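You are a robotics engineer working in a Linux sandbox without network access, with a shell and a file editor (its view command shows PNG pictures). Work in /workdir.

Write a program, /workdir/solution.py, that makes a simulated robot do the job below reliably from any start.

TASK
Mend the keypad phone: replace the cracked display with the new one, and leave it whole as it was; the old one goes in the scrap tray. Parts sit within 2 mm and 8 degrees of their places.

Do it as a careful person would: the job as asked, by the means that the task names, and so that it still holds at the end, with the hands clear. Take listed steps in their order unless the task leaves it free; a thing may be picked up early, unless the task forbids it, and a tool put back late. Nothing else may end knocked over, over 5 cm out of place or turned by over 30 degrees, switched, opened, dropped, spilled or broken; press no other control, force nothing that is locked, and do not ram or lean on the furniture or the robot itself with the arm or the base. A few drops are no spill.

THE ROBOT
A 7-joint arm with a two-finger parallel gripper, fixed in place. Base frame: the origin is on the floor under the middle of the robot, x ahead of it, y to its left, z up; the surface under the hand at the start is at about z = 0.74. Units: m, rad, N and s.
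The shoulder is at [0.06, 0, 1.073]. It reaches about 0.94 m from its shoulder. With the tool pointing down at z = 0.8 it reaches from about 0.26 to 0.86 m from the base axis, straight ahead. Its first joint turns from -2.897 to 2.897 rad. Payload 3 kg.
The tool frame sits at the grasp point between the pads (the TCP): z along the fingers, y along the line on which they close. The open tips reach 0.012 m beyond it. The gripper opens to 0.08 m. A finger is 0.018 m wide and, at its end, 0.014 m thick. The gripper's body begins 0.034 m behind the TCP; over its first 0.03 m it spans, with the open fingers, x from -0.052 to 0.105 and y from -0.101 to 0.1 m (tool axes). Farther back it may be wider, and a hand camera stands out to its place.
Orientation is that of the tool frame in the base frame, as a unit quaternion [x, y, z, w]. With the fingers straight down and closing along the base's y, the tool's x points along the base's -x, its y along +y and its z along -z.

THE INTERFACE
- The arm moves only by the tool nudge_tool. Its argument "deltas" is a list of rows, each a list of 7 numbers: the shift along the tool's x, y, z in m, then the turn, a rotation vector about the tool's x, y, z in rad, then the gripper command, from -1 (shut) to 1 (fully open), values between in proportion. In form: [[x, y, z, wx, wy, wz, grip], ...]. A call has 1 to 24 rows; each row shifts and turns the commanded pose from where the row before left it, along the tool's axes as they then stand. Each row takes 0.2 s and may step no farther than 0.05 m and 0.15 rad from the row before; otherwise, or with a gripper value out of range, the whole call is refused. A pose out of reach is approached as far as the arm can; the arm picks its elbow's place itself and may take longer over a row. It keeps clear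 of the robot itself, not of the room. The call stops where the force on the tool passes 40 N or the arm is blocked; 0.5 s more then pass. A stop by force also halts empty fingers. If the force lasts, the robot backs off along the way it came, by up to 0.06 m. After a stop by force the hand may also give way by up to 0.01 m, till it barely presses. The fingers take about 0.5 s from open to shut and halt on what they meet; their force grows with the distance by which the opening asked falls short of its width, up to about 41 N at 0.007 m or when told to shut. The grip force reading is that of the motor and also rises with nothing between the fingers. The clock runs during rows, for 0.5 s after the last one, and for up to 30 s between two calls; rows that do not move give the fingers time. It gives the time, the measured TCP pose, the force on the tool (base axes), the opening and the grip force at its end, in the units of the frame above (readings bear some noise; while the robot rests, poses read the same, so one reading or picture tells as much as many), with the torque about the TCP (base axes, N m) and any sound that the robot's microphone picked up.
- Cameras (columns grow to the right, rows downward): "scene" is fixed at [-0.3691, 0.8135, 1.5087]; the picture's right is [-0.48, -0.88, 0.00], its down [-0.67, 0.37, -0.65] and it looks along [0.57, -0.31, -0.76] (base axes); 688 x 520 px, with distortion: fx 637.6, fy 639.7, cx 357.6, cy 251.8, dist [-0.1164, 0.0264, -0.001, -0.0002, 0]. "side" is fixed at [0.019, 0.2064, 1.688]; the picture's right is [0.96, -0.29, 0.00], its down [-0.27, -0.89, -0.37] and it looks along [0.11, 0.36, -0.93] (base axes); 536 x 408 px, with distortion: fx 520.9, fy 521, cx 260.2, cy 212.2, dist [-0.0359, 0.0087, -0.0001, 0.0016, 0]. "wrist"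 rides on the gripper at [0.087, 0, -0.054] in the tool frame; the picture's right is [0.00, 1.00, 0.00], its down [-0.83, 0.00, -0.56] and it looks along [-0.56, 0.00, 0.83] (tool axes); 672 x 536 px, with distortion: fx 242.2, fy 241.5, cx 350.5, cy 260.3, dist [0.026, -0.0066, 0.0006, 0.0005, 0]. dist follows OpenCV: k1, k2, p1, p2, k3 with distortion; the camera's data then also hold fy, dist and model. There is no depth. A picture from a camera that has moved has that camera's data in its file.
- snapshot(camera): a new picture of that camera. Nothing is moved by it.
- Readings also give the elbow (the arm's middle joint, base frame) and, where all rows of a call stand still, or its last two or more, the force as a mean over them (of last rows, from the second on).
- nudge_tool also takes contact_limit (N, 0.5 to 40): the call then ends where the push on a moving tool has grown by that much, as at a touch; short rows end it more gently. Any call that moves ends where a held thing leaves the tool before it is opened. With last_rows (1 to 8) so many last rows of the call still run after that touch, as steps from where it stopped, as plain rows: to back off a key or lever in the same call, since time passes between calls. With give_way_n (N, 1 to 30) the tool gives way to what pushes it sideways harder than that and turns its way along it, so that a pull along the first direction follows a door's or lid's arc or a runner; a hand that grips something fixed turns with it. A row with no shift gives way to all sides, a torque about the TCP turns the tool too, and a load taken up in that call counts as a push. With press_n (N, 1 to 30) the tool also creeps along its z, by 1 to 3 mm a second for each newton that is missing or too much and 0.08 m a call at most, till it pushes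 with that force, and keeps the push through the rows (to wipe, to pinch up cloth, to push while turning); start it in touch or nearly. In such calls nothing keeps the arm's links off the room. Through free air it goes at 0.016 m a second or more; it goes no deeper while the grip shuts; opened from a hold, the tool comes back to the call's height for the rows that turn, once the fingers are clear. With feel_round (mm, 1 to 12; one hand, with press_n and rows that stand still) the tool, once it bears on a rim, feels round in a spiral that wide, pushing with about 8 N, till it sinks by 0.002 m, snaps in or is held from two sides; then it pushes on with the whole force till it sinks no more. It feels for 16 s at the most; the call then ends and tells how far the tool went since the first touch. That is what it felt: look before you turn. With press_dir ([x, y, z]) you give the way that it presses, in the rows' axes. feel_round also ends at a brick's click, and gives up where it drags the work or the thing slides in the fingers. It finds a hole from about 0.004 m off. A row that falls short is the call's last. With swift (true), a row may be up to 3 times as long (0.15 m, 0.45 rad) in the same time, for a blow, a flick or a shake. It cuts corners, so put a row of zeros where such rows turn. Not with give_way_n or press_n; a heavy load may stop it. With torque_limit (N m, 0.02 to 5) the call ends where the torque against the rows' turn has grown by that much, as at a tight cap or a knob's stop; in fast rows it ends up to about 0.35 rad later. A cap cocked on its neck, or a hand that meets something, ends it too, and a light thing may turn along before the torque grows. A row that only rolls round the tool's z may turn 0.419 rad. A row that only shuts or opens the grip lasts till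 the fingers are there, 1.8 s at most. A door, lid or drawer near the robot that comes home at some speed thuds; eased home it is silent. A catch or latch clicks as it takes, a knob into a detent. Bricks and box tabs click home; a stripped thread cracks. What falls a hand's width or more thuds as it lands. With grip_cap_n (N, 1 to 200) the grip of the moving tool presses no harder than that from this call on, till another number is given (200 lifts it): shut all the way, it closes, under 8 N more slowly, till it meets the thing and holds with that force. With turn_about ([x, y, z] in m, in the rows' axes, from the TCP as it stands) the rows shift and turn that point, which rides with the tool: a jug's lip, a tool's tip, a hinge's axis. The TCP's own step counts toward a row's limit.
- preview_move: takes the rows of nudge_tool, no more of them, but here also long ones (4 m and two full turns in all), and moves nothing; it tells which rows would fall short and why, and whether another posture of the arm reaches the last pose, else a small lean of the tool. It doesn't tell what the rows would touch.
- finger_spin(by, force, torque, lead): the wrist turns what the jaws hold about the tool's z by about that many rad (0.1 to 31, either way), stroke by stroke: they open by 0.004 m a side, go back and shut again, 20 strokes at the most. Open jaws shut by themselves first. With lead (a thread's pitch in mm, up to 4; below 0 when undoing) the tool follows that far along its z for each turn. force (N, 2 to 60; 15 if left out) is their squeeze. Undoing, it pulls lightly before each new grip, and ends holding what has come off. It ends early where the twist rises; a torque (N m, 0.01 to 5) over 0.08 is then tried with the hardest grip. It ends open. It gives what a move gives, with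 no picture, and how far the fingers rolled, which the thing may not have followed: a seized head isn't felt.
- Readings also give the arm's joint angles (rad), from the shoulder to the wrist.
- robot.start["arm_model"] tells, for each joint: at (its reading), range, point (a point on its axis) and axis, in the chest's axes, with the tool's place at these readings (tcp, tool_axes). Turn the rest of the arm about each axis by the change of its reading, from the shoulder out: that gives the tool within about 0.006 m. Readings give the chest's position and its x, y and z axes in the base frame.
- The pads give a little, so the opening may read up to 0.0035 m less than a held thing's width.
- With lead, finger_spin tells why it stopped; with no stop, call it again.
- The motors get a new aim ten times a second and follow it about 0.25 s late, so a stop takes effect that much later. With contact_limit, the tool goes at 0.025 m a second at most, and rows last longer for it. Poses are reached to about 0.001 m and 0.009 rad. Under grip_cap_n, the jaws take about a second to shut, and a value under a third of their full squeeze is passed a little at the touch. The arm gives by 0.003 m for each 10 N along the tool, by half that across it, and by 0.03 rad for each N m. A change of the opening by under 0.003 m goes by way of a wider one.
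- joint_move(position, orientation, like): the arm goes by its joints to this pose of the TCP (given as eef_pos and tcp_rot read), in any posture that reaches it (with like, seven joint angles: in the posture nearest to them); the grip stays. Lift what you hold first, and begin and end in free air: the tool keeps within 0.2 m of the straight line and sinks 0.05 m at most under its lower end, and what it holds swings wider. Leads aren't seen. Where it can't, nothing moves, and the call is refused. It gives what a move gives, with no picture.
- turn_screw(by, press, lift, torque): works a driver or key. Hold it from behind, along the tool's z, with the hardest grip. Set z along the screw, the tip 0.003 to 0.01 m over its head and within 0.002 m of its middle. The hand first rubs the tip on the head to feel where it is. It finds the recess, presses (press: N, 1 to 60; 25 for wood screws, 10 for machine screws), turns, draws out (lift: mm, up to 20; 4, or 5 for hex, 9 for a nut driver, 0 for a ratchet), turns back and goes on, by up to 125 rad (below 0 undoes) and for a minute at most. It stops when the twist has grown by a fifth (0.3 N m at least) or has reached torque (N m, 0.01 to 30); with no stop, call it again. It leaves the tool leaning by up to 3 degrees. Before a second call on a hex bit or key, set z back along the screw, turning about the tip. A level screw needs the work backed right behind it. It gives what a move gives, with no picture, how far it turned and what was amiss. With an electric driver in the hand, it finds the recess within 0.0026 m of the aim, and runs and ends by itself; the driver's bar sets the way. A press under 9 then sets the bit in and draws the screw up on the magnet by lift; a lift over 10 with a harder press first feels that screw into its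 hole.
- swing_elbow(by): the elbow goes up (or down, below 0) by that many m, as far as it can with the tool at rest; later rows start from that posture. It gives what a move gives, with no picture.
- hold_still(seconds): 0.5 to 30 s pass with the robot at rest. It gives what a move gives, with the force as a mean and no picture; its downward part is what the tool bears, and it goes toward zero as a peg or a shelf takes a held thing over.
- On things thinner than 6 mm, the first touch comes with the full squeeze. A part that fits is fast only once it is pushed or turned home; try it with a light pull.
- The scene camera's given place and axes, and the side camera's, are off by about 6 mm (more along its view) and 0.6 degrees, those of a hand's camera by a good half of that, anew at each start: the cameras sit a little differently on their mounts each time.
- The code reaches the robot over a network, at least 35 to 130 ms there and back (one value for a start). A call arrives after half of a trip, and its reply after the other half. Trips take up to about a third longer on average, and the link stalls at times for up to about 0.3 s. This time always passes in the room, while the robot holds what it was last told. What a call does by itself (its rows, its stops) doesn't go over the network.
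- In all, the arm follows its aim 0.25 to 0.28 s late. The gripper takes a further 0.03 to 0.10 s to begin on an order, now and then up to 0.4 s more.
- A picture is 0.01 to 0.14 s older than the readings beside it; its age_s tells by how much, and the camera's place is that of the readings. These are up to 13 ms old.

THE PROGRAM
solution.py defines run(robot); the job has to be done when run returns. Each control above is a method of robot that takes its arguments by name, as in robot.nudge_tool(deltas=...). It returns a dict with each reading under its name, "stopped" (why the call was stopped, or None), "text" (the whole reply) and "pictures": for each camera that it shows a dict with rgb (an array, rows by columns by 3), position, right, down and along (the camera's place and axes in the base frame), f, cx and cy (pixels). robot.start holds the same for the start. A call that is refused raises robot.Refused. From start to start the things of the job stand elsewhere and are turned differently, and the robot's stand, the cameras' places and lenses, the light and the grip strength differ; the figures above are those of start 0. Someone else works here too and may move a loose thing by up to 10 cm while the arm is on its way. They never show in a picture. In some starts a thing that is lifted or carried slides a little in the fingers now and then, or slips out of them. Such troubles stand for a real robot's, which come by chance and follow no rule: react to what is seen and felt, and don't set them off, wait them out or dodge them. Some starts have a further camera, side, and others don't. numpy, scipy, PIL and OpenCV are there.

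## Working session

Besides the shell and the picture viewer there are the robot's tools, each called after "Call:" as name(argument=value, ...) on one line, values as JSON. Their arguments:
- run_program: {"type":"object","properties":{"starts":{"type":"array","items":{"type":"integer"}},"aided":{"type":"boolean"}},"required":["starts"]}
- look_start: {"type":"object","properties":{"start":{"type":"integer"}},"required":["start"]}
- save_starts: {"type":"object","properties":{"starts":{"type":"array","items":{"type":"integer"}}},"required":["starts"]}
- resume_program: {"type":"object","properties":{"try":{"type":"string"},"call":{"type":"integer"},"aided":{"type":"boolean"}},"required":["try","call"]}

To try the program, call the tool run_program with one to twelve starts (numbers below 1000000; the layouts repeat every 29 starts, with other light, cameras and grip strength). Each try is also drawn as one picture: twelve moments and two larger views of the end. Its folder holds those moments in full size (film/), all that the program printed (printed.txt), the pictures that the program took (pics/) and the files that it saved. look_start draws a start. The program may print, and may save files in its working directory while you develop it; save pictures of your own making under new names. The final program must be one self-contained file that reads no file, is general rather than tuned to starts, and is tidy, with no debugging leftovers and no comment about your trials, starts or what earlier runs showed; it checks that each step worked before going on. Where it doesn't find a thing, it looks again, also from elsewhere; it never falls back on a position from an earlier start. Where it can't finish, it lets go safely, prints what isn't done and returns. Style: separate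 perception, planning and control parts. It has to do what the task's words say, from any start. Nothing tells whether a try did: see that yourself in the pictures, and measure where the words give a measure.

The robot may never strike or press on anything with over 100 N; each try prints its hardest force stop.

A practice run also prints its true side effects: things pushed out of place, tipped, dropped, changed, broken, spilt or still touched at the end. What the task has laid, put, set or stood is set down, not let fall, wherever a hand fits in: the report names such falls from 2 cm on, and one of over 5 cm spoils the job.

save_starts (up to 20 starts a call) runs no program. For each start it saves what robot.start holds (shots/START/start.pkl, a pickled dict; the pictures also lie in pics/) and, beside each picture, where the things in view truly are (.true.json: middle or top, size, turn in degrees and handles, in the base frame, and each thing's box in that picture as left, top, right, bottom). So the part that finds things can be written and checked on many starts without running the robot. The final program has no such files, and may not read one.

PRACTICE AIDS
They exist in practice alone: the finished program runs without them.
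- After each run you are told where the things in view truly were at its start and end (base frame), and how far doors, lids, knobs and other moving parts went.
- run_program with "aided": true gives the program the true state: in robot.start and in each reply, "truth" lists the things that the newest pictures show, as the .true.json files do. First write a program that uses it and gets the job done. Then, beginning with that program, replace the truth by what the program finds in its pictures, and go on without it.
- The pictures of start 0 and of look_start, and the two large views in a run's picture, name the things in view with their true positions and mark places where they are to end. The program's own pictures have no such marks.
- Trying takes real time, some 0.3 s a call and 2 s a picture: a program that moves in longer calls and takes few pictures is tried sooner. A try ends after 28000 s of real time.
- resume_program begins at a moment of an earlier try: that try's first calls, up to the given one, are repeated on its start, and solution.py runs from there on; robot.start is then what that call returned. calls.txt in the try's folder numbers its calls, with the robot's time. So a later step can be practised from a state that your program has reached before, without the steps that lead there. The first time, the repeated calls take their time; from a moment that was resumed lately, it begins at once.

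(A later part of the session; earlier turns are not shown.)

```bash
cd /workdir && cat src/f_plan.py src/g_arm.py
```

```text
# ------------------------------------------------------------------ planning

DOWN = np.array([[0, -1, 0, 0], [-1, 0, 0, 0], [0, 0, -1, 0], [0, 0, 0, 1.0]])
SHOULDER = np.array([0.06, 0.0, 1.073])
WRIST_REACH = 0.708
FINGERTIP = 12.35 * MM
LOOK_HEIGHT = BOARD + 0.045
HULL = np.array([(x, side * y, z) for x, y in ((-0.052, 0.04), (-0.035, 0.101), (0.035, 0.101), (0.105, 0.03))
                 for side in (-1, 1) for z in (-0.034, -0.1)])

# The leaflet that leans behind the phone and the wall at the bench's end: a point and a normal, in the phone's frame.
FENCES = np.array([[(0, 0.122, -BOARD_TOP), (0, -0.81, 0.59)], [(0.318, 0, 0), (-1, 0, 0)]])


class Part:
    """How a part is held and seated; sizes in mm, in the phone's frame.

    box: width, length, y of the middle, foot, top. grip: y of the fingers, height of their tips, height
    of what stands under them at the seat. aside: where its middle is laid on the work rest. tuck: points
    to the corner that goes in first, and tells how far from its place that corner is lowered. play: how
    far off it may look in its seat. latches: for a part that fits over its seat and latches, how many
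    latches of the phone then hold. bar: for a part with a window, y, width and fingertip height at which
    a bar of it can be pinched.
    """

    def __init__(self, shape, box, grip, aside, tuck=(0, 0), squeeze=20, press=6, play=1.2, latches=0, bar=None):
        self.shape, self.squeeze, self.press, self.play, self.latches = shape, squeeze, press, play * MM, latches
        self.tuck = np.array([*tuck, 0]) * MM
        self.width, self.length = box[0] * MM, box[1] * MM
        self.middle, self.top = (np.array([0, box[2], z]) * MM for z in box[3:])
        self.grip = pose((0, grip[0] * MM, grip[1] * MM + FINGERTIP)) @ DOWN
        self.rib = grip[2] * MM
        self.spans = np.array([(box[2], box[0], box[3] + 1.6), bar or (box[2], box[1], box[3] + 1.6)]) * MM
        self.aside = pose(np.multiply(aside, (MM, MM, 1)) - self.middle)

    def corner_at(self, sx, sy):
        return self.middle + (sx * self.width / 2, sy * self.length / 2, 0)

    def corners(self, T):
        return apply(T, [self.corner_at(sx, sy) for sx in (-1, 1) for sy in (-1, 1)])

    def lowest(self, T):
        return self.corners(T)[:, 2].min()

    def offset(self, A, B):
        """The shift of the middle and the turn that lead from pose A to pose B, in A's axes."""
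        D = inverse(A) @ B
        return apply(D, self.middle) - self.middle, turn_of(D)

    def lying(self, T, height):
        """The pose laid flat, with the part's foot at this height."""
        return level(*apply(T, self.middle)[:2], height, yaw_of(T)) @ pose(-self.middle)

    def resting(self, T, table):
        """A seen pose laid flat on the surface of the bench that it all but lies on; None if there is none."""
        foot = apply(T, self.middle)[2]
        tops = table + np.array([0, REST_TOP, PEDESTAL_TOP, BOARD_TOP])
        nearest = min(np.r_[tops, tops + self.middle[2]], key=lambda height: abs(height - foot))
        return self.lying(T, nearest) if abs(nearest - foot) < 1.1 * MM and tilt_of(T) < 2.5 * DEG else None

    def is_handy(self, T, phone):
        """Whether the part, lying so, can be taken by its usual grip."""
        grip = T @ self.grip
        reachable = lean_needed(grip[:3, 3]) < 0.05 and abs(heading_of(grip) - 0.8) < 2.7
        return tilt_of(T) < 10 * DEG and reachable and has_room(phone, grip)

    def finger_room(self, hold):
        """How far the fingertips stay over the phone when the part, held so, is in its seat."""
        tips = [(x, side * self.width / 2, FINGERTIP) for x in (-0.008, 0.008) for side in (-1, 1)]
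        return apply(inverse(hold), tips)[:, 2].min() - self.rib


DISPLAY = Part('display', (36, 42, 21.5, 0, 4.2), (21.5, 1.85, 1.2), (-40, 15, PEDESTAL_TOP), (1.5, 1.5))
PARTS = {
    'cover': Part('cover', (50, 116, 0, 0, 8), (0, 1.55, 0), (35, 55, PEDESTAL_TOP), (1, 1), 35, 12,
                  latches=2, bar=(-54.6, 6.8, 3)),
    'keypad': Part('keypad', (40, 48.8, -27.5, 0, 8.4), (-27.5, 2.85, 1.8), (-40, 92, PEDESTAL_TOP), (1.5, -0.6)),
    'rocker': Part('rocker', (14.8, 11.7, -11.5, 5, 9.5), (-11.5, 6.6, 8.4), (35, -60, PEDESTAL_TOP),
                   squeeze=10, play=0.9),
    'frame': Part('frame', (39.4, 46, 22, 0, 5.2), (22, 1.55, 0), (0, -95, REST_TOP), (1.5, 1.5), press=12,
                  latches=1, bar=(0.15, 2.7, 2.2)),
    'speaker': Part('speaker', (16, 8, 49.5, 2, 6.1), (55.5, 3.6, 1.9), (-40, -60, PEDESTAL_TOP),
                    squeeze=10, play=0.6),
    'old display': DISPLAY,
    'new display': DISPLAY,
}
RIDERS = {'keypad': 'rocker', 'frame': 'speaker'}


def raised(T, by):
    return pose((0, 0, by)) @ T


def at_height(T, z):
    return raised(T, z - T[2, 3])


def bearing(position):
    return np.arctan2(position[1] - SHOULDER[1], position[0] - SHOULDER[0])


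def heading_of(tool):
    """Where the hand's camera points, counted from the way to the robot, within the wrist's range."""
    return wrap(np.arctan2(tool[1, 0], tool[0, 0]) - bearing(tool[:3, 3]) - 1.25 * np.pi) + 0.25 * np.pi


def tool_at(position, heading, lean=0.0):
    """The tool pointing down with this heading, its wrist leant towards the robot."""
    return level(*position, bearing(position)) @ pose(turn=(0, -lean, 0)) @ level(0, 0, 0, heading - np.pi / 2) @ DOWN


def lean_needed(position):
    """The least lean at which the arm reaches this position."""
    out, up = np.linalg.norm(position[:2] - SHOULDER[:2]), position[2] - SHOULDER[2]
    for lean in np.arange(0, 0.7, 0.01):
        s, c = np.sin(lean), np.cos(lean)
        if np.hypot(out - 0.207 * s - 0.088 * c, up + 0.207 * c - 0.088 * s) <= WRIST_REACH:
            break
    return lean


def within_reach(tool, limit=0.775):
    out = tool[:2, 3] - SHOULDER[:2]
    return pose((*out * min(0.0, limit / np.linalg.norm(out) - 1), 0)) @ tool


def fenced(phone, tool):
    """The tool's pose, shifted as far as it takes to keep the gripper's body inside the fences."""
    hull = apply(inverse(phone) @ tool, HULL)
    shift = sum(normal * max(0, ((point - hull) @ normal).max()) for point, normal in FENCES)
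    return pose(phone[:3, :3] @ shift) @ tool


def has_room(phone, tool):
    return np.allclose(fenced(phone, tool), tool)


def carry_height(phone, part, T):
    """How high the foot of a part at this pose is carried: just over the phone, and lower beside it."""
    x = part.corners(inverse(phone) @ T)[:, 0]
    beside = max(0, x.min() - 0.05, -x.max() - 0.05)
    return phone[2, 3] + max(0.015 - 0.7 * beside, -0.003)


def route(start, goal, floor, step=0.032):
    """Waypoints from start to goal that keep over the floor (a height for each pose), and turn the wrist
    within easy reach and the way it can go."""
    first, last = (at_height(T, max(T[2, 3], floor(T))) for T in (start, goal))
    inner = [tool_at(within_reach(T)[:3, 3], heading_of(T)) for T in (first, last)]
    swing = abs(heading_of(last) - heading_of(first))
    corners = [first]
    if swing > 0.7 and lean_needed(first[:3, 3]) > 0:
        corners.append(inner[0])
    if swing > 2.5:
        corners.append(tool_at((inner[0][:3, 3] + inner[1][:3, 3]) / 2, (heading_of(first) + heading_of(last)) / 2))
    if swing > 0.7 and lean_needed(last[:3, 3]) > 0:
        corners.append(inner[1])
    points = [first] if start[2, 3] < first[2, 3] - MM else []
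    for A, B in zip(corners, corners[1:] + [last]):
        points += [at_height(T, max(T[2, 3], floor(T))) for T in line(A, B, step, 0.11)]
    return points + ([goal] if goal[2, 3] < last[2, 3] else [])


def search_views():
    """Poses high over the places where a bench may stand."""
    ways = (0.8, 1.6, 0, -0.8, -1.6)
    return [tool_at(SHOULDER + (0.42 * np.cos(way), 0.42 * np.sin(way), 0.03), 0.0) for way in ways]


def first_view(phone):
    return within_reach(phone @ pose((-0.05, -0.07, 0.17)) @ DOWN)


def calibration_views(phone, eye):
    """Poses from which the camera (at `eye` on the tool) looks at the phone from many sides."""
    target, views = apply(phone, (-0.005, -0.01, 0)), []
    for heading, lean in ((-1.0, 0.35), (-0.6, 0), (0.3, 0), (0.9, 0.35), (1.5, 0), (2.2, 0), (2.3, 0.5)):
        tool = tool_at(target + (0, 0, 0.088), heading, lean)
        camera = tool @ eye
        spot = camera[:3, 3] + camera[:3, 2] * (target[2] - camera[2, 3]) / camera[2, 2]
        views.append(within_reach(pose(target - spot) @ tool))
    return views


def overviews(phone):
    """Sets of poses that each show the whole bench."""
    sets = [[(-0.16, -0.1, 0.12, 0), (0.02, -0.1, 0.12, 0), (0.19, -0.1, 0.12, 0)],
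            [(-0.12, -0.02, 0.15, -0.7), (-0.1, -0.03, 0.15, 0.7), (0.13, -0.03, 0.15, -0.7), (0.15, -0.02, 0.15, 0.7)]]
    return [[within_reach(phone @ level(*view) @ DOWN) for view in views] for views in sets]


def close_views(part, T):
    """Two poses just over a part, from which it shows between the fingers."""
    grip = T @ part.grip
    position = np.r_[grip[:2, 3], max(LOOK_HEIGHT, grip[2, 3] + 0.03)]
    if lean_needed(position) > 0:
        return [tool_at(position, np.pi + turn, lean_needed(position)) for turn in (-0.35, 0.2)]
    heading = np.clip(heading_of(grip), -1.3, 2.6)
    return [within_reach(tool_at(position, heading + turn) @ pose((-0.012, 0, 0))) for turn in (-0.5, 0.5)]


def rescue_grips(part, T, spot, phone):
    """Tool poses and widths for moving a part that lies anyhow to a spot: along either of its axes,
    with the tool as upright as it can be. The grip that needs the least sideways lean comes first."""
    middle, grips = apply(T, part.middle), []
    lean = lean_needed(middle + (0, 0, FINGERTIP))
    down = tool_at(middle, 0.0, lean)[:3, 2]

    def awkwardness(tool):
        return max(abs(heading_of(P) - 0.6) for P in (tool, spot @ inverse(T) @ tool)) - 6 * tool[2, 0]

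    for y, (place, width, height) in zip(T[:3, :2].T, part.spans):
        z = down - (down @ y) * y
        z /= np.linalg.norm(z)
        tool = pose(apply(T, (0, place, height)) + (0, 0, 0.008 * np.sin(lean)) - z * FINGERTIP)
        tool[:3, :3] = np.c_[np.cross(y, z), y, z]
        tools = [P for P in (tool, tool @ level(0, 0, 0, np.pi)) if has_room(phone, P)]
        if tools:
            grips.append((abs(down @ y), min(tools, key=awkwardness), width))
    return [grip[1:] for grip in sorted(grips, key=lambda grip: grip[0])]


def laying(part, hold, spot, most=12 * DEG):
    """The tool's pose that lays the held part on a spot as flat as a slight lean of the tool allows."""
    tool = spot @ inverse(hold)
    upright = level(*tool[:3, 3], yaw_of(tool @ DOWN)) @ DOWN
    tool = blend(upright, tool, most / max(most, tilt_of(tool @ DOWN)))
    held = part.lying(tool @ hold, part.lowest(tool @ hold))
    return pose(apply(spot, part.middle) - apply(held, part.middle)) @ tool


def on_top(part, T):
    """The tool's pose with the fingertips on the middle of the part."""
    return level(*apply(T, part.top) + (0, 0, FINGERTIP), yaw_of(T)) @ DOWN


def ring(tool, radius, twist):
    """Poses that go once round this one, twisting to and fro, and back to it."""
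    return [tool @ pose((radius * np.cos(a), radius * np.sin(a), 0), (0, 0, twist * np.sin(2 * a)))
            for a in np.arange(8) * np.pi / 4] + [tool]


def tray_view(tray):
    return within_reach(tool_at(apply(tray, (0, 0, 0.11)), 0.0))


def in_tray(tray, points, margin):
    return np.all(np.abs(apply(inverse(tray), points)[..., :2]) <= np.array([0.052, 0.047]) - margin)


def over_tray(tray, part, hold, phone):
    """The tool's pose at which the held part meets the tray's floor, leaning only if the tray is far off."""
    middle = apply(tray, (0, 0, TRAY_FLOOR + 0.016))
    inward = level(0, 0, 0, bearing(middle))[:3, 0] * -MM
    outline = np.array([(sx * x, sy * y, 0.01) for sx in (-1, 1) for sy in (-1, 1)
                        for x, y in ((0.009, part.width / 2 + 0.019), (part.length / 2, part.width / 2))])
    plans = []
    for shift in range(0, 26, 2):
        position = middle + shift * inward
        lean = lean_needed(position)
        upright = [level(*position, yaw_of(phone) + turn) @ DOWN for turn in (0, -np.pi / 2)]
        for turned, tool in enumerate([tool_at(position, np.pi, lean)] if lean > 0 else upright):
            if shift == 0 or in_tray(tray, apply(tool, outline), 0.005):
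                plans.append(((not has_room(phone, tool), lean, turned, shift), tool))
    tool = min(plans, key=lambda plan: plan[0])[1]
    return raised(tool, tray[2, 3] + TRAY_FLOOR - part.lowest(tool @ hold))


def tuck_poses(part, seat, side):
    """The part's poses for seating it: one corner low and clear of the seat's walls, pushed against
    them, laid flat, and home."""
    sx, sy, _ = np.sign(part.tuck) * (side, 1, 0)
    inward = part.tuck * (side, 1, 0) * (-1 if part.latches else 1)
    tilt = about(part.corner_at(sx, sy), (-sy * min(2, 0.12 / part.length) * DEG, sx * 2 * DEG, 0))
    clear, pushed = seat @ pose(-inward), seat @ pose(np.sign(inward) * 0.8 * MM)
    return clear @ tilt, pushed @ tilt, pushed, seat


# ------------------------------------------------------------ control: the arm

STIFFNESS = np.array([6700.0, 6700.0, 3300.0])


class Mishap(Exception):
    """A step went wrong and can be tried again."""


class Stuck(Exception):
    """The job cannot go on."""


class Arm:
    """Moves the tool. Rows are steps from the commanded pose, which is tracked here as `aim`. Once the
    phone's pose is known, every move stays inside the fences."""

    def __init__(self, robot):
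        self.robot, self.reading = robot, robot.start
        self.aim, self.doubt = self.pose, 0.5 * MM
        self.jaws = float(np.clip(self.opening / 0.04 - 1, -1, 1))
        self.phone, self.latches, self.snapped = None, 0, False
        self.random = np.random.default_rng(0)

    @property
    def pose(self):
        return pose(self.reading['eef_pos'], Rotation.from_quat(self.reading['tcp_rot']).as_rotvec())

    @property
    def opening(self):
        return self.reading['opening']

    @property
    def force(self):
        return np.array(self.reading.get('mean force', self.reading['contact_force']))

    def send(self, rows, **options):
        """Runs the rows and listens for latches; tells whether the rows ran unstopped."""
        deltas = [[round(float(v), 7) for v in row] + [self.jaws] for row in rows]
        self.reading = self.robot.nudge_tool(deltas=deltas, **options)
        for sound in re.findall('snap|pop', str(self.reading.get('heard'))):
            self.snapped = sound == 'snap'
            self.latches = max(0, self.latches + (1 if self.snapped else -1))
        return not self.reading['stopped']

    def move(self, *goals, step=0.04, turn=0.12, rest=1, **options):
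        """Goes through the goals in straight lines; tells whether it got there unstopped."""
        path = [self.aim]
        for goal in goals:
            path += [T if self.phone is None else fenced(self.phone, T) for T in line(path[-1], goal, step, turn)]
        self.doubt = np.hypot(self.doubt, 0.005 * gap(path[0], path[-1])[0])
        path += path[-1:] * rest
        pressing = 'press_n' in options
        for first in range(0, len(path) - 1, 24):
            leg = path[first:first + 25]
            self.aim = leg[-1].copy()
            if not self.send(list(map(step_between, leg, leg[1:])), **options) or not (pressing or self.on_course()):
                self.resync()
                return False
        if pressing:
            self.resync()
        elif rest and np.linalg.norm(self.force) < 2:
            self.learn()
        return True

    def on_course(self):
        return np.all(gap(self.aim, self.pose) < (0.006, 0.04))

    def learn(self):
        """Corrects the tracked aim by the measured pose, which scatters about it."""
        gain = self.doubt ** 2 / (self.doubt ** 2 + (0.6 * MM) ** 2)
        position = self.aim[:3, 3] + gain * (self.pose[:3, 3] - self.aim[:3, 3])
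        self.aim = blend(self.aim, self.pose, 0.15)
        self.aim[:3, 3] = position
        self.doubt = max(self.doubt * np.sqrt(1 - gain), 0.25 * MM)

    def resync(self):
        """Works the aim out anew from the measured pose and the push that bends the arm."""
        if gap(self.aim, self.pose)[1] > 0.025:
            self.aim = self.pose
        self.aim[:3, 3] = self.pose[:3, 3] - self.force / STIFFNESS
        self.doubt = 0.8 * MM

    def settle(self, goal, within, tries=30):
        """Each move lands a little differently: repeats it till the tool is within these bounds (tool axes)."""
        for attempt in range(tries):
            if np.all(np.abs((inverse(goal) @ self.pose)[:3, 3]) <= np.multiply(within, 1 + 0.03 * attempt)):
                return True
            jitter = self.random.uniform(-1, 1, 6) * np.r_[np.multiply(within, 0.6), 0.002, 0.002, 0.001]
            self.move(goal @ pose(jitter[:3], jitter[3:]))
        return False

    def raise_elbow(self):
        """Brings the arm back to its upright posture, with the tool at rest."""
        with suppress(self.robot.Refused):
            self.reading = self.robot.swing_elbow(by=0.3)
            self.resync()

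    def wait(self, seconds):
        self.send([np.zeros(6)] * round(seconds / 0.2))

    def open(self, width):
        self.jaws = float(np.clip(width / 0.04 - 1, -1, 1))
        self.wait(0.6)

    def shut(self, force):
        self.jaws = -1.0
        self.send([np.zeros(6)] * 4, grip_cap_n=force)
```

```bash
cd /workdir && cat src/h_hand.py
```

```text
# ----------------------------------------------------------- control: the hand

class Hand:
    """Takes, carries, lays down and seats parts.

    `hold` is the held part's pose in the tool's frame, and `width` is its width between the pads.
    """

    def __init__(self, arm):
        self.arm, self.part, self.hold, self.width = arm, None, None, None

    @property
    def held_pose(self):
        return self.arm.pose @ self.hold

    def move(self, *goals, **options):
        """A move that minds the part in the fingers; tells whether it got there unstopped."""
        arrived = self.arm.move(*goals, **options)
        if self.part is not None and self.arm.opening < max(self.width - 0.003, self.width / 2):
            raise Mishap('it slipped in the fingers')
        return arrived

    def clear_height(self, tool):
        """The height at which the tool, at this place and turned so, passes over what is on the bench."""
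        if self.part is None:
            return LOOK_HEIGHT - 0.005
        T = tool @ self.hold
        return tool[2, 3] + carry_height(self.arm.phone, self.part, T) - self.part.lowest(T)

    def travel(self, goal, floor=None, **options):
        """Goes to the goal over the top of all that is on the bench, or at the floor's height."""
        for _ in range(3):
            way = route(self.arm.aim, goal, floor or self.clear_height, 0.022 if self.part else 0.032)
            if self.move(*way, rest=2, **options):
                return
            if self.arm.reading['stopped']:
                break
            self.arm.raise_elbow()
        raise Mishap('the arm did not get to where it was sent')

    def hover(self, tool):
        """Goes to over this pose."""
        self.travel(at_height(tool, max(self.clear_height(tool), tool[2, 3])))

    def descend(self, goal, limit, step=0.003):
        """Comes down on the goal from above; tells whether it met nothing that pushed harder than the limit."""
        if np.any(gap(self.arm.aim, at_height(goal, self.arm.aim[2, 3])) > (0.004, 0.08)):
            self.hover(goal)
        return self.move(goal, step=step, contact_limit=limit)

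    def touch(self, tool, push):
        """Brings the fingertips down on what is at about this pose, and presses on it."""
        if self.descend(raised(tool, 0.004), 2, step=0.002):
            self.move(raised(tool, -0.004), step=0.0008, contact_limit=1.5, rest=0)
        self.move(self.arm.aim, rest=6, press_n=push)

    def slide(self, goals, push, **options):
        """Goes through the goals sideways while pressing down."""
        self.move(*(at_height(goal, self.arm.aim[2, 3]) for goal in goals), press_n=push, **options)

    def withdraw(self):
        self.arm.move(at_height(self.arm.aim, max(self.arm.aim[2, 3], LOOK_HEIGHT - 0.005)), step=0.012, rest=0)

    # With empty fingers

    def feel(self, spot):
        """The height of the surface at this spot."""
        self.arm.shut(10)
        self.touch(raised(spot @ DOWN, FINGERTIP), 2)
        height = self.arm.pose[2, 3] - FINGERTIP
        self.withdraw()
        self.arm.open(0.08)
        return height

    def rub_in(self, part, T, seat):
        """Slides a small part that lies on the rim of its pocket into it, under the shut fingers; tells
        whether they felt it down."""
        home = on_top(part, seat)
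        self.arm.shut(10)
        self.touch(on_top(part, T), 1.2)
        for radius in (MM, 2 * MM, 3 * MM):
            self.slide([home] + ring(home, radius, 30 * radius), 1.2, step=0.0008, turn=0.04, rest=3)
            down = self.arm.pose[2, 3] < home[2, 3] + 0.4 * MM
            if down:
                break
        self.withdraw()
        self.arm.open(0.04)
        return down

    def press_home(self, part, seat):
        """Presses on both long sides of a part that lies in its seat."""
        self.arm.open(part.width - 0.007)
        self.touch(on_top(part, seat), 2)
        self.move(self.arm.aim, rest=8, press_n=part.press)
        self.move(self.arm.aim, rest=5, press_n=2)
        self.withdraw()

    def grasp(self, part, T, grip, width, spare):
        """Shuts twice: the first time centres the part, which may tip it; the second takes it level. The
        fingers may be stopped by this much short of the grip."""
        arm = self.arm
        arm.open(width + 0.006)
        if self.descend(grip, 4):
            arm.settle(grip, (1.2 * MM, 0.3 * MM, 0.4 * MM))
        elif arm.pose[2, 3] < grip[2, 3] + spare:
            arm.move(raised(arm.pose, 0.3 * MM))
        else:
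            raise Mishap('something is in the way of the fingers')
        arm.shut(4)
        arm.open(width + 0.004)
        for force in (4, part.squeeze):
            arm.shut(force)
            if not -2 * MM < arm.opening - width < 1.0 * MM:
                arm.open(width + 0.006)
                raise Mishap('the fingers did not close on its sides')
        miss = (inverse(arm.pose) @ grip)[:3, 3]
        self.part, self.hold, self.width = part, pose(miss * (1, 0, 1)) @ inverse(grip) @ T, arm.opening

    # With a part

    def lift(self):
        self.move(raised(self.arm.aim, 0.006), step=0.001)
        self.move(raised(self.arm.aim, 0.004), step=0.002, rest=2)

    def lay(self, goal):
        """Lowers the tool to about this pose, till the part touches, and lets go; gives the part's pose."""
        if self.descend(raised(goal, 0.003), 2, step=0.002):
            if self.move(raised(goal, -0.004), step=0.0007, contact_limit=2, rest=0):
                self.move(at_height(goal, TABLE + FINGERTIP - 0.002), step=0.001, contact_limit=2, rest=0)
        return self.release()

    def lay_on(self, spot):
        return self.lay(laying(self.part, self.hold, spot))

    def put_down(self, spot):
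        """Lays what is still held on this spot or, if it is hardly held, right below; gives the pose at which
        it left the fingers."""
        for first in (True, False):
            self.arm.wait(1)
            far = first and self.arm.opening > 0.75 * self.width
            if self.arm.opening < MM:
                break
            self.width = self.arm.opening
            with suppress(Mishap):
                return self.lay_on(spot) if far else self.lay(raised(self.arm.aim, -0.01))
        return self.release()

    def tuck(self, seat, side):
        """Seats the part by feel; tells whether it went down to its seat and, if it has to, latched."""
        arm, part = self.arm, self.part
        clear, pushed, flat, home = (T @ inverse(self.hold) for T in tuck_poses(part, seat, side))
        light = 2.5
        if not self.descend(raised(clear, 0.005), 4):
            return False
        arm.settle(raised(clear, 0.005), (0.6 * MM, 0.6 * MM, MM))
        arm.snapped = False
        self.move(raised(clear, -0.003), step=0.0006, contact_limit=1.5, rest=0)
        self.move(arm.aim, rest=3, press_n=light)
        self.slide([pushed], light, step=0.0006, rest=3)
        self.slide([flat], light, turn=0.008, rest=4)
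        self.slide([home], part.press, step=0.0004, rest=6)
        if not self.is_down(seat):
            self.slide(ring(home, 0.8 * MM, 0.01), light, step=0.0005, rest=2)
            self.slide([home], part.press, rest=6)
        return self.is_down(seat)

    def is_down(self, seat):
        return self.arm.snapped if self.part.latches else self.part.offset(seat, self.held_pose)[0][2] < 0.7 * MM

    def release(self):
        """Eases off, opens and rises; gives the pose at which the part was left."""
        arm, T = self.arm, self.held_pose
        if arm.force[2] > 3.5:
            arm.move(arm.aim, rest=5, press_n=2)
        arm.open(self.width + 0.007)
        self.part = None
        self.withdraw()
        return T
```

```bash
cd /workdir && cat src/i_job.py; cat harness.py; cat stub.sh build.sh ev.sh
```

```text
# -------------------------------------------------------------------- the job

class Job:
    """Takes the phone apart, scraps the old display and builds the phone up again, looking after each step."""

    def __init__(self, robot):
        self.robot, self.arm, self.vision = robot, Arm(robot), Vision(robot.start)
        self.hand = Hand(self.arm)
        self.phone = self.rest = self.tray = None
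        self.pictures = []
        self.places = {}
        self.riding = dict(RIDERS)
        self.scrapped, self.fumbles = False, 0
        self.arm.latches = PARTS['cover'].latches

    @property
    def table(self):
        return self.rest[2, 3]

    # Looking

    def snapshot(self, camera='wrist'):
        shot = self.robot.snapshot(camera=camera)['pictures'][camera]
        return self.vision.picture(camera, shot, self.arm.reading)

    def look_from(self, views):
        self.pictures = []
        for view in views:
            self.hand.travel(view)
            self.pictures.append(self.snapshot())
        return self.pictures

    def glimpses(self):
        """Pictures of the room: those of the start, then new ones from other places."""
        start = self.robot.start
        yield [self.vision.picture(camera, shot, start) for camera, shot in start['pictures'].items()]
        for view in search_views():
            with suppress(Mishap):
                self.hand.travel(view, lambda _: view[2, 3], contact_limit=8)
            yield [self.snapshot(camera) for camera in start['pictures']]

    def find_bench(self):
        self.arm.raise_elbow()
        for pictures in self.glimpses():
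            score, rough = max((find_phone(picture) for picture in pictures), key=lambda found: found[0])
            if score < 0.45:
                continue
            height = max(1.0, self.arm.aim[2, 3])
            self.hand.travel(first_view(rough), lambda _: height)
            picture = self.snapshot()
            rough = self.vision.place_phone(picture, rough)
            if rough is not None and self.measure_bench(picture, rough):
                self.places = {name: self.phone for name in PARTS if name != 'new display'}
                return
        raise Stuck('the phone is not to be seen')

    def measure_bench(self, picture, rough):
        """Finds the exact poses of the phone and the work rest: by sight, and their height by touch."""
        pictures = [picture] + self.look_from(calibration_views(rough, self.vision.mount.pose))
        pictures += self.look_from(overviews(rough)[0])
        found = self.vision.calibrate(pictures, rough, 0.005)
        if found is None:
            return False
        phone, rest = found
        table = self.hand.feel(rest @ PARTS['frame'].aside @ pose(PARTS['frame'].middle)) - REST_TOP
        if abs(table + BOARD_TOP - phone[2, 3]) < 0.002:
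            phone, rest = self.vision.calibrate(pictures, at_height(phone, table + BOARD_TOP), 0) or found
        self.phone = self.arm.phone = phone
        self.rest = at_height(rest, phone[2, 3] - BOARD_TOP)
        return True

    def surveys(self):
        """Takes one set of pictures of the whole bench after another."""
        for views in overviews(self.phone):
            yield self.look_from(views)

    def spot_tray(self):
        """Tells whether the pictures of the whole bench show the tray, and notes where."""
        for body in self.vision.candidates('tray', self.pictures, [at_height(self.phone, self.table)], BENCH):
            if body.match > 0.5:
                self.tray = level(*body.pose[:2, 3], self.table, yaw_of(body.pose))
                return True
        return False

    def tray_is_below(self):
        """Looks from over the tray; tells whether it still stands there."""
        body = self.vision.locate('tray', [self.snapshot()], self.tray)
        return body.match > 0.45 and np.linalg.norm(body.pose[:2, 3] - self.tray[:2, 3]) < 0.008

    def find_tray(self):
        if self.tray is not None:
            self.hand.travel(tray_view(self.tray))
            if self.tray_is_below():
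                return
        if not any(self.spot_tray() for _ in self.surveys()):
            raise Stuck('the scrap tray is not to be seen')

    def middle_of(self, name):
        return apply(self.places[name], PARTS[name].middle)

    def guesses(self, name, planes, bounds):
        """Where the pictures just taken show the part; places that other parts have come last."""
        part = PARTS[name]
        others = [self.middle_of(other) for other in self.places if other != name]
        poses = [body.pose for body in self.vision.candidates(part.shape, self.pictures, planes, bounds)][:3]
        return sorted(poses, key=lambda T: any(np.linalg.norm(apply(T, part.middle) - p) < 0.008 for p in others))

    def guesses_on_bench(self, name):
        heights = self.table + np.array([0.003, PEDESTAL_TOP, 0.022, BOARD_TOP + 0.002]) - PARTS[name].middle[2]
        return self.guesses(name, [at_height(self.phone, height) for height in heights], BENCH)

    def guesses_near(self, name, point):
        heights = self.table + np.arange(0.002, 0.042, 0.004) - PARTS[name].middle[2]
        return self.guesses(name, [level(*point[:2], height, 0) for height in heights], NEARBY)

    def spot(self, name, guess):
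        """Tells whether the close pictures just taken show the part near this pose, and notes where."""
        part, small = PARTS[name], name in RIDERS.values()
        body = self.vision.locate(part.shape, self.pictures, guess)
        if body.match < (0.85 if small else 0.72) or body.seen < 0.3:
            return False
        if part is DISPLAY and (crack_level(self.pictures, body.pose) > 7.5) != (name == 'old display'):
            return False
        backwards = small and abs(yaw_of(inverse(self.phone) @ body.pose)) > np.pi / 2
        self.places[name] = body.pose @ about(part.middle, (0, 0, np.pi * backwards))
        return True

    def inspect(self, name, guess):
        self.look_from(close_views(PARTS[name], guess))
        return self.spot(name, guess)

    def look_round(self, name, guess):
        """Looks closely for the part at this pose and, failing that, all round it."""
        return self.inspect(name, guess) or any(
            self.inspect(name, other) for other in self.guesses_near(name, apply(guess, PARTS[name].middle)))

    def find(self, name):
        if name in self.places and self.look_round(name, self.places[name]):
            return
        for _ in self.surveys():
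            if any(self.look_round(name, guess) for guess in self.guesses_on_bench(name)):
                return
        raise Stuck(f'the {name} is not to be seen')

    def look_at_held(self):
        """Measures how the part sits in the fingers."""
        picture = self.snapshot()
        body = self.vision.locate_held(self.hand.part.shape, picture, self.hand.hold)
        if body.match < 0.5:
            raise Mishap('it does not show between the fingers')
        self.hand.hold = inverse(picture.tool) @ body.pose

    def is_near(self, name, T, shift, height, turn):
        moved, turned = PARTS[name].offset(T, self.places[name])
        return np.abs(moved[:2]).max() < shift and abs(moved[2]) < height and np.linalg.norm(turned) < turn

    def is_home(self, name):
        part, T = PARTS[name], self.places[name]
        if name in RIDERS.values():
            return self.is_near(name, self.phone, part.play, 0.8 * MM, 3.5 * DEG)
        down = 0 < part.latches <= self.arm.latches or part.corners(T)[:, 2].max() < self.phone[2, 3] + 1.15 * MM
        return down and self.is_near(name, self.phone, part.play, 1.2 * MM, 2 * DEG)

    # Steps

    def take(self, name):
        """Lifts a part from where it was just seen, and tells whether it is held as it has to be. One that
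        lies too awkwardly for that is moved to the work rest instead."""
        part, T, spot = PARTS[name], self.places[name], self.rest @ PARTS[name].aside
        flat = part.resting(T, self.table)
        if flat is not None:
            T = self.vision.locate_flat(part.shape, self.pictures, flat)
        usual = [(T @ part.grip, part.width)] * 2 if part.is_handy(T, self.phone) else []
        grips = usual + rescue_grips(part, T, spot, self.phone)
        if not grips:
            raise Stuck(f'there is no room for the hand where the {name} lies')
        choice = self.fumbles % len(grips)
        self.fumbles += 1
        self.hand.grasp(part, T, *grips[choice], spare=0 if choice < len(usual) else 0.4 * (part.top - part.middle)[2])
        self.fumbles = 0
        self.hand.lift()
        if part.latches:
            self.arm.latches = min(self.arm.latches, part.latches - 1)
        if choice >= len(usual):
            self.leave(name, self.hand.lay_on(spot))
            return False
        self.look_at_held()
        return True

    def leave(self, name, T):
        """Notes where a part that was let go at this pose should now lie."""
        part = PARTS[name]
        self.places[name] = part.lying(T, min(part.lowest(T), self.phone[2, 3] + part.middle[2]))
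        if name in self.riding:
            self.places[self.riding[name]] = self.places[name]

    def mind_rider(self, name):
        """Puts aside the small part that this one carries, if it has left its pocket; tells whether it had."""
        rider, T = self.riding.get(name), self.places[name]
        if rider is None:
            return False
        if (self.spot(rider, T) or self.inspect(rider, T)) and self.is_near(rider, T, 0.003, 0.002, 20 * DEG):
            return False
        del self.riding[name]
        self.carry_out(self.set_aside, rider)
        return True

    def set_aside(self, name):
        spot = self.rest @ PARTS[name].aside
        self.find(name)
        if self.is_near(name, spot, 0.01, 0.002, 10 * DEG):
            self.mind_rider(name)
            return True
        if self.take(name):
            self.leave(name, self.hand.lay_on(spot))
        return False

    def scrap(self, name):
        part, hand = PARTS[name], self.hand
        self.find_tray()
        self.find(name)
        if in_tray(self.tray, self.middle_of(name), 0.012) and self.middle_of(name)[2] < self.table + 0.01:
            return True
        if self.take(name):
            hand.hover(over_tray(self.tray, part, hand.hold, self.phone))
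            if not self.tray_is_below():
                raise Mishap('the scrap tray has left its place')
            self.leave(name, hand.lay(over_tray(self.tray, part, hand.hold, self.phone)))
        return False

    def install(self, name):
        part, hand = PARTS[name], self.hand
        self.find(name)
        if self.is_home(name):
            return True
        if self.mind_rider(name) or not self.take(name):
            return False
        for side in (1, -1):
            hand.descend(raised(self.phone @ inverse(hand.hold), 0.01), 3)
            self.look_at_held()
            if part.finger_room(hand.hold) < -0.5 * MM:
                raise Mishap('it sits too high in the fingers to be seated')
            if hand.tuck(self.phone, side):
                self.leave(name, hand.release())
                return False
            hand.lift()
        raise Mishap('it does not go into its seat')

    def install_rider(self, name):
        """Lays a small part over its pocket and, if it does not drop in, slides it in."""
        part = PARTS[name]
        self.find(name)
        if not self.is_near(name, self.phone, 0.6 * part.length, 0.0045, 60 * DEG):
            if self.take(name):
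                self.leave(name, self.hand.lay_on(self.phone))
            return False
        if not self.is_home(name):
            down = self.hand.rub_in(part, self.places[name], self.phone)
            self.leave(name, self.phone)
            if not (down and self.inspect(name, self.phone) and self.is_near(name, self.phone, 0.0013, 0.0013, 0.09)):
                return False
        self.riding.update({carrier: rider for carrier, rider in RIDERS.items() if rider == name})
        return True

    def make_fast(self, name):
        if self.arm.latches >= PARTS[name].latches:
            return True
        self.hand.press_home(PARTS[name], self.phone)
        if name in RIDERS:
            self.carry_out(self.install_rider, RIDERS[name])
        return False

    def recover(self, name):
        """Empties the hand after a mishap."""
        if self.hand.part is not None:
            self.leave(name, self.hand.put_down(self.rest @ PARTS[name].aside))
        self.hand.withdraw()
        self.arm.open(0.05)

    def carry_out(self, step, name, tries=10):
        """Repeats a step till its own look finds it done."""
        self.fumbles = 0
        for _ in range(tries):
            try:
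                if step(name):
                    return
            except Mishap as mishap:
                print(f'The {name}: {mishap}; trying again.')
                self.recover(name)
        raise Stuck(f'the {name} cannot be brought to its place')

    def open_up(self):
        for name in ('cover', 'keypad', 'frame'):
            self.carry_out(self.set_aside, name)

    def build_up(self):
        self.carry_out(self.install, 'new display')
        for carrier in ('frame', 'keypad'):
            self.carry_out(self.install, carrier)
            self.carry_out(self.install_rider, RIDERS[carrier])
        self.carry_out(self.make_fast, 'frame', tries=3)
        self.carry_out(self.install, 'cover', tries=6)
        self.carry_out(self.make_fast, 'cover', tries=3)
        self.carry_out(self.install_rider, 'rocker')

    def mend(self):
        self.find_bench()
        self.places.update({'new display': guess for guess in self.guesses_on_bench('new display')[:1]})
        self.spot_tray()
        self.open_up()
        self.carry_out(self.scrap, 'old display')
        self.scrapped = True
        for _ in range(2):
            try:
                return self.build_up()
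            except Stuck as trouble:
                print(f'Opening the phone again: {trouble}.')
                self.open_up()
        self.build_up()

    def undone(self):
        """What is left to do, going by where the parts were last seen."""
        left = [] if self.scrapped else ['scrap the old display']
        left += [f'fit the {name}' for name in PARTS
                 if name != 'old display' and not (name in self.places and self.is_home(name))]
        return left + (['latch the phone'] if self.arm.latches < PARTS['cover'].latches else [])

    def stand_back(self):
        """Puts down what is still held and takes the hand clear of the bench."""
        if self.phone is not None:
            if self.hand.part is not None:
                self.hand.put_down(self.rest @ self.hand.part.aside)
            self.hand.withdraw()
            with suppress(Mishap):
                self.hand.travel(first_view(self.phone))


def run(robot):
    job = Job(robot)
    try:
        job.mend()
        print('The phone is mended.')
    except (Stuck, Mishap, robot.Refused) as trouble:
        print(f'Giving up: {trouble}. Not done: {", ".join(job.undone())}.')
    job.stand_back()
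import glob,pickle,sys,time,traceback,os
for f in sorted(glob.glob(os.environ.get('SRC','/workdir/src')+'/[a-z]_*.py')): exec(compile(open(f).read(),f,'exec'))
np.set_printoptions(suppress=True,linewidth=200,precision=2)
def show(T): return np.r_[T[:3,3]*1000,turn_of(T)/DEG]
class Recorder:
    def __init__(s,robot,verbose=False):
        s.r=robot; s.start=robot.start; s.Refused=robot.Refused; s.last=robot.start; s.log=[]; s.tag=''; s.T={}; s.verbose=verbose; s.f=open('moves.txt','w',buffering=1); s.n=0; s.upd(robot.start)
    def upd(s,r):
        for t in r.get('truth') or []: s.T[t['name']]=t
    def snapshot(s,camera):
        r=s.r.snapshot(camera=camera); s.upd(r); s.n+=1
        pic=dict(r['pictures'][camera]); pic['rgb']=cv2.imencode('.png',np.asarray(pic['rgb']))[1]
        s.log.append(dict(tag=s.tag,n=s.n,cam=camera,pic=pic,state={k:v for k,v in s.last.items() if k not in('pictures','truth','text')},truth=r.get('truth')))
        return r
    def __getattr__(s,name):
        f=getattr(s.r,name)
        def g(**k):
            r=f(**k); s.n+=1
            if 'eef_pos' in r:
                s.last=r
                D=np.array(k.get('deltas',[[0]*7]))
                if name!='nudge_tool' or 'out of reach' in r['text']: print('      TEXT',name,s.n,[l for l in r['text'].split('\n') if not l.startswith(('time','tcp','contact','ft_','opening','grip','chest','joints allow'))][:6])
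                print(s.n,s.tag[:22],len(D),'d',np.round(D[:,:3].sum(0)*1000,1),{a:b for a,b in k.items() if a!='deltas'} or '',np.array(r['eef_pos'])*1000,r['tcp_rot'],r.get('mean force',r['contact_force']),r['opening'],(r['stopped'] or '')[:60],r.get('heard') or '',file=s.f)
                if s.verbose or r.get('heard') or (r['stopped'] and 'changed by as much' not in r['stopped']): s.say(f"      #{s.n} {len(k.get('deltas',()))} { {a:b for a,b in k.items() if a!='deltas'} or ''}")
            return r
        return g
    def say(s,tag):
        L=s.last
        print(tag,np.array(L['eef_pos'])*1000,'F',L.get('mean force',L['contact_force']),'op',L['opening'],L['gripper_force'],(L['stopped'] or '')[:150],L.get('heard') or '','t',L['time_s'])
    def truth(s,*names):
        for n in names:
            t=s.T.get(n)
            if t: print('      truth',n,(t.get('centre'),t.get('yaw'),t.get('tilt'),t.get('foot_top_z')))
    def save(s): pickle.dump(s.log,open('log.pkl','wb'))
TN={'cover':'front cover','keypad':'keypad','rocker':'menu rocker','frame':'display frame','speaker':'ear speaker','old display':'cracked display','new display':'new display'}
def offs(part,A,B):
    a,b=part.offset(A,B); return np.r_[a*1000,b/DEG]
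def spy(obj,name,after=None,before=None):
    f=getattr(obj,name)
    def g(*a,**k):
        c=before(*a,**k) if before else None
        r=f(*a,**k)
        if after: after(r,c,*a,**k)
        return r
    setattr(obj,name,g)
def instrument(job,R):
    V,H,A=job.vision,job.hand,job.arm
    shape={p.shape:p for p in PARTS.values()}
    def st(kind):
        def f(name): R.tag=f'{kind} {name}'; print(f'== {kind} {name} #{R.n} t={R.last["time_s"]} pic {len(R.log)}')
        return f
    for k in ('set_aside','scrap','install','install_rider','recover','make_fast'): spy(job,k,before=st(k))
    spy(V,'place_phone',lambda r,c,*a: print('place_phone',None if r is None else show(r)))
    spy(V,'calibrate',lambda r,c,*a: print('calibrate',r and [show(T) for T in r],'mount',show(inverse(V.mount.given)@V.mount.pose),'digits',len(V.shapes['keypad'])))
    def loc(r,c,sh,pics,guess):
        p=shape.get(sh)
        if p is None: print('   locate',sh,show(r.pose),'m %.2f'%r.match); return
        o=offs(p,job.phone,r.pose); home=np.abs(o[:3]).max()<6
        print('   locate',sh,'vs phone' if home else 'vs guess',o if home else offs(p,guess,r.pose),'m %.2f s %.2f'%(r.match,r.seen),'' if home else np.r_[r.middle*1000,yaw_of(r.pose)/DEG,tilt_of(r.pose)/DEG], 'crack %.1f'%crack_level(pics,r.pose) if sh=='display' else '')
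    spy(V,'locate',loc)
    spy(job,'spot',lambda r,c,name,g: R.truth(TN[name]))
    spy(H,'feel',lambda r,c,*a: print('feel',r*1000))
    spy(V,'locate_held',lambda r,c,sh,p,hold: print('   held',sh,'vs prior',offs(shape[sh],p.tool@hold,r.pose),'m %.2f'%r.match,'op',A.opening,'room %.2f'%(1000*shape[sh].finger_room(inverse(p.tool)@r.pose))))
    spy(V,'candidates',lambda r,c,sh,*a: print('   candidates',sh,[(round(float(b.match),2),np.round(b.middle*1000).astype(int).tolist(),round(yaw_of(b.pose)/DEG),round(tilt_of(b.pose)/DEG)) for b in r[:4]]))
    spy(H,'grasp',lambda r,c,part,T,grip,w,**k: R.say(f'   grasp #{R.n} miss {show(inverse(grip)@A.pose)}'),lambda part,T,grip,w,**k: (w!=part.width or tilt_of(T)>0.05) and print('   grip',w,'part',show(T),'tool',show(grip@DOWN)))
    spy(H,'rub_in',lambda r,c,*a: print('   rub',f'#{R.n}'))
    spy(H,'slide',lambda r,c,*a,**k: print('      slide',offs(H.part,job.phone,H.held_pose) if H.part else show(inverse(job.phone)@A.pose@DOWN),'F',A.force))
    spy(H,'tuck',lambda r,c,*a: print('   tuck',a[1],r,f'#{R.n}'))
    spy(H,'lay',lambda r,c,goal: print('   lay',show(r),'miss',show(inverse(goal)@r@inverse(H.hold)),f'#{R.n}'))
def dropper(job,R,chance,only=None,span=(0.05,0.95)):
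    rng=np.random.default_rng(int(abs(sum(R.start['joint angles']))*1e4)+int(os.environ.get('SEED',0))); done=set(); A=job.arm; send=A.send
    def f(rows,**k):
        lat=np.linalg.norm(np.sum(rows,0)[:2])
        if job.hand.part is not None and lat>0.06 and R.tag not in done and 'recover' not in R.tag:
            done.add(R.tag)
            if rng.random()<chance and (only is None or any(o in R.tag for o in only)):
                d=np.cumsum(np.linalg.norm(np.array(rows)[:,:2],axis=1)); i=int(np.searchsorted(d,rng.uniform(*span)*d[-1]))
                op=(job.hand.width+0.008)/0.04-1
                D=[list(map(float,r))+[-1.0] for r in rows[:i]]+[list(map(float,r))+[op] for r in rows[i:i+1]]+[[0.]*6+[op]]*2+[[0.]*6+[-1.]]*3
                A.reading=R.nudge_tool(deltas=D); A.reading['stopped']='dropped by the test'
                print('   DROP',R.tag,f'#{R.n}',apply(inverse(job.phone),apply(job.hand.held_pose,job.hand.part.middle))*1000); return False
        return send(rows,**k)
    A.send=f
def dev_run(robot,body=None,quiet=True,drop=None):
    out=sys.stdout
    if quiet: sys.stdout=open('dev.txt','w',buffering=1)
    R=Recorder(robot); job=Job(R); instrument(job,R); t=time.time()
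    if drop: dropper(job,R,*drop)
    try:
        try:
            (body or Job.mend)(job); print('MENDED')
        except (Stuck,Mishap,robot.Refused) as e: print('NOT DONE',repr(e),job.undone())
        job.stand_back()
    except Exception: traceback.print_exc(file=sys.stdout)
    finally:
        R.save(); pickle.dump(dict(phone=job.phone,rest=job.rest,tray=job.tray,places=job.places,mount=job.vision.mount.pose,given=job.vision.mount.given,shapes=job.vision.shapes),open('state.pkl','wb'))
        print('calls',R.n,'pics',len(R.log),'sim',R.last['time_s'],'real %.0f'%(time.time()-t))
        if quiet: sys.stdout=out; print(''.join(open('dev.txt').readlines()[-2:])[-200:])
def resume_run(robot,run,body,quiet=True):
    d=f'/workdir/runs/{run}'; st=pickle.load(open(d+'/state.pkl','rb'))
    S=pickle.load(open(f'/workdir/shots/{int(d.split("start")[1])%29}/start.pkl','rb'))
    class Rb:
        def __init__(s): s.start=dict(robot.start,pictures=S['pictures']); s.Refused=robot.Refused
        def __getattr__(s,n): return getattr(robot,n)
    def go(job):
        V=job.vision; V.mount.given=st['given']; V.mount.pose=st['mount']; V.shapes['keypad']=st['shapes']['keypad']
        job.phone,job.rest,job.tray=st['phone'],st['rest'],st['tray']; job.R=job.robot
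        body(job,st)
    dev_run(Rb(),go,quiet)
#!/bin/bash
cd /workdir
printf "import sys\nsys.path.insert(0,'/workdir')\nfrom harness import *\ndef run(robot): dev_run(robot)\n" > solution.py
#!/bin/bash
cd /workdir
{ cat head.txt; cat src/[a-z]_*.py; } > solution.py
python -m py_compile solution.py && wc -l solution.py
python ev.py $1 | sed 's/something is in the way of the fingers/inway/g; s/it slipped in the fingers/slip/g; s/the fingers did not close on its sides/noclose/g; s/\[.scrap.*//; s/\[.fit .*//' | cut -c1-600
```

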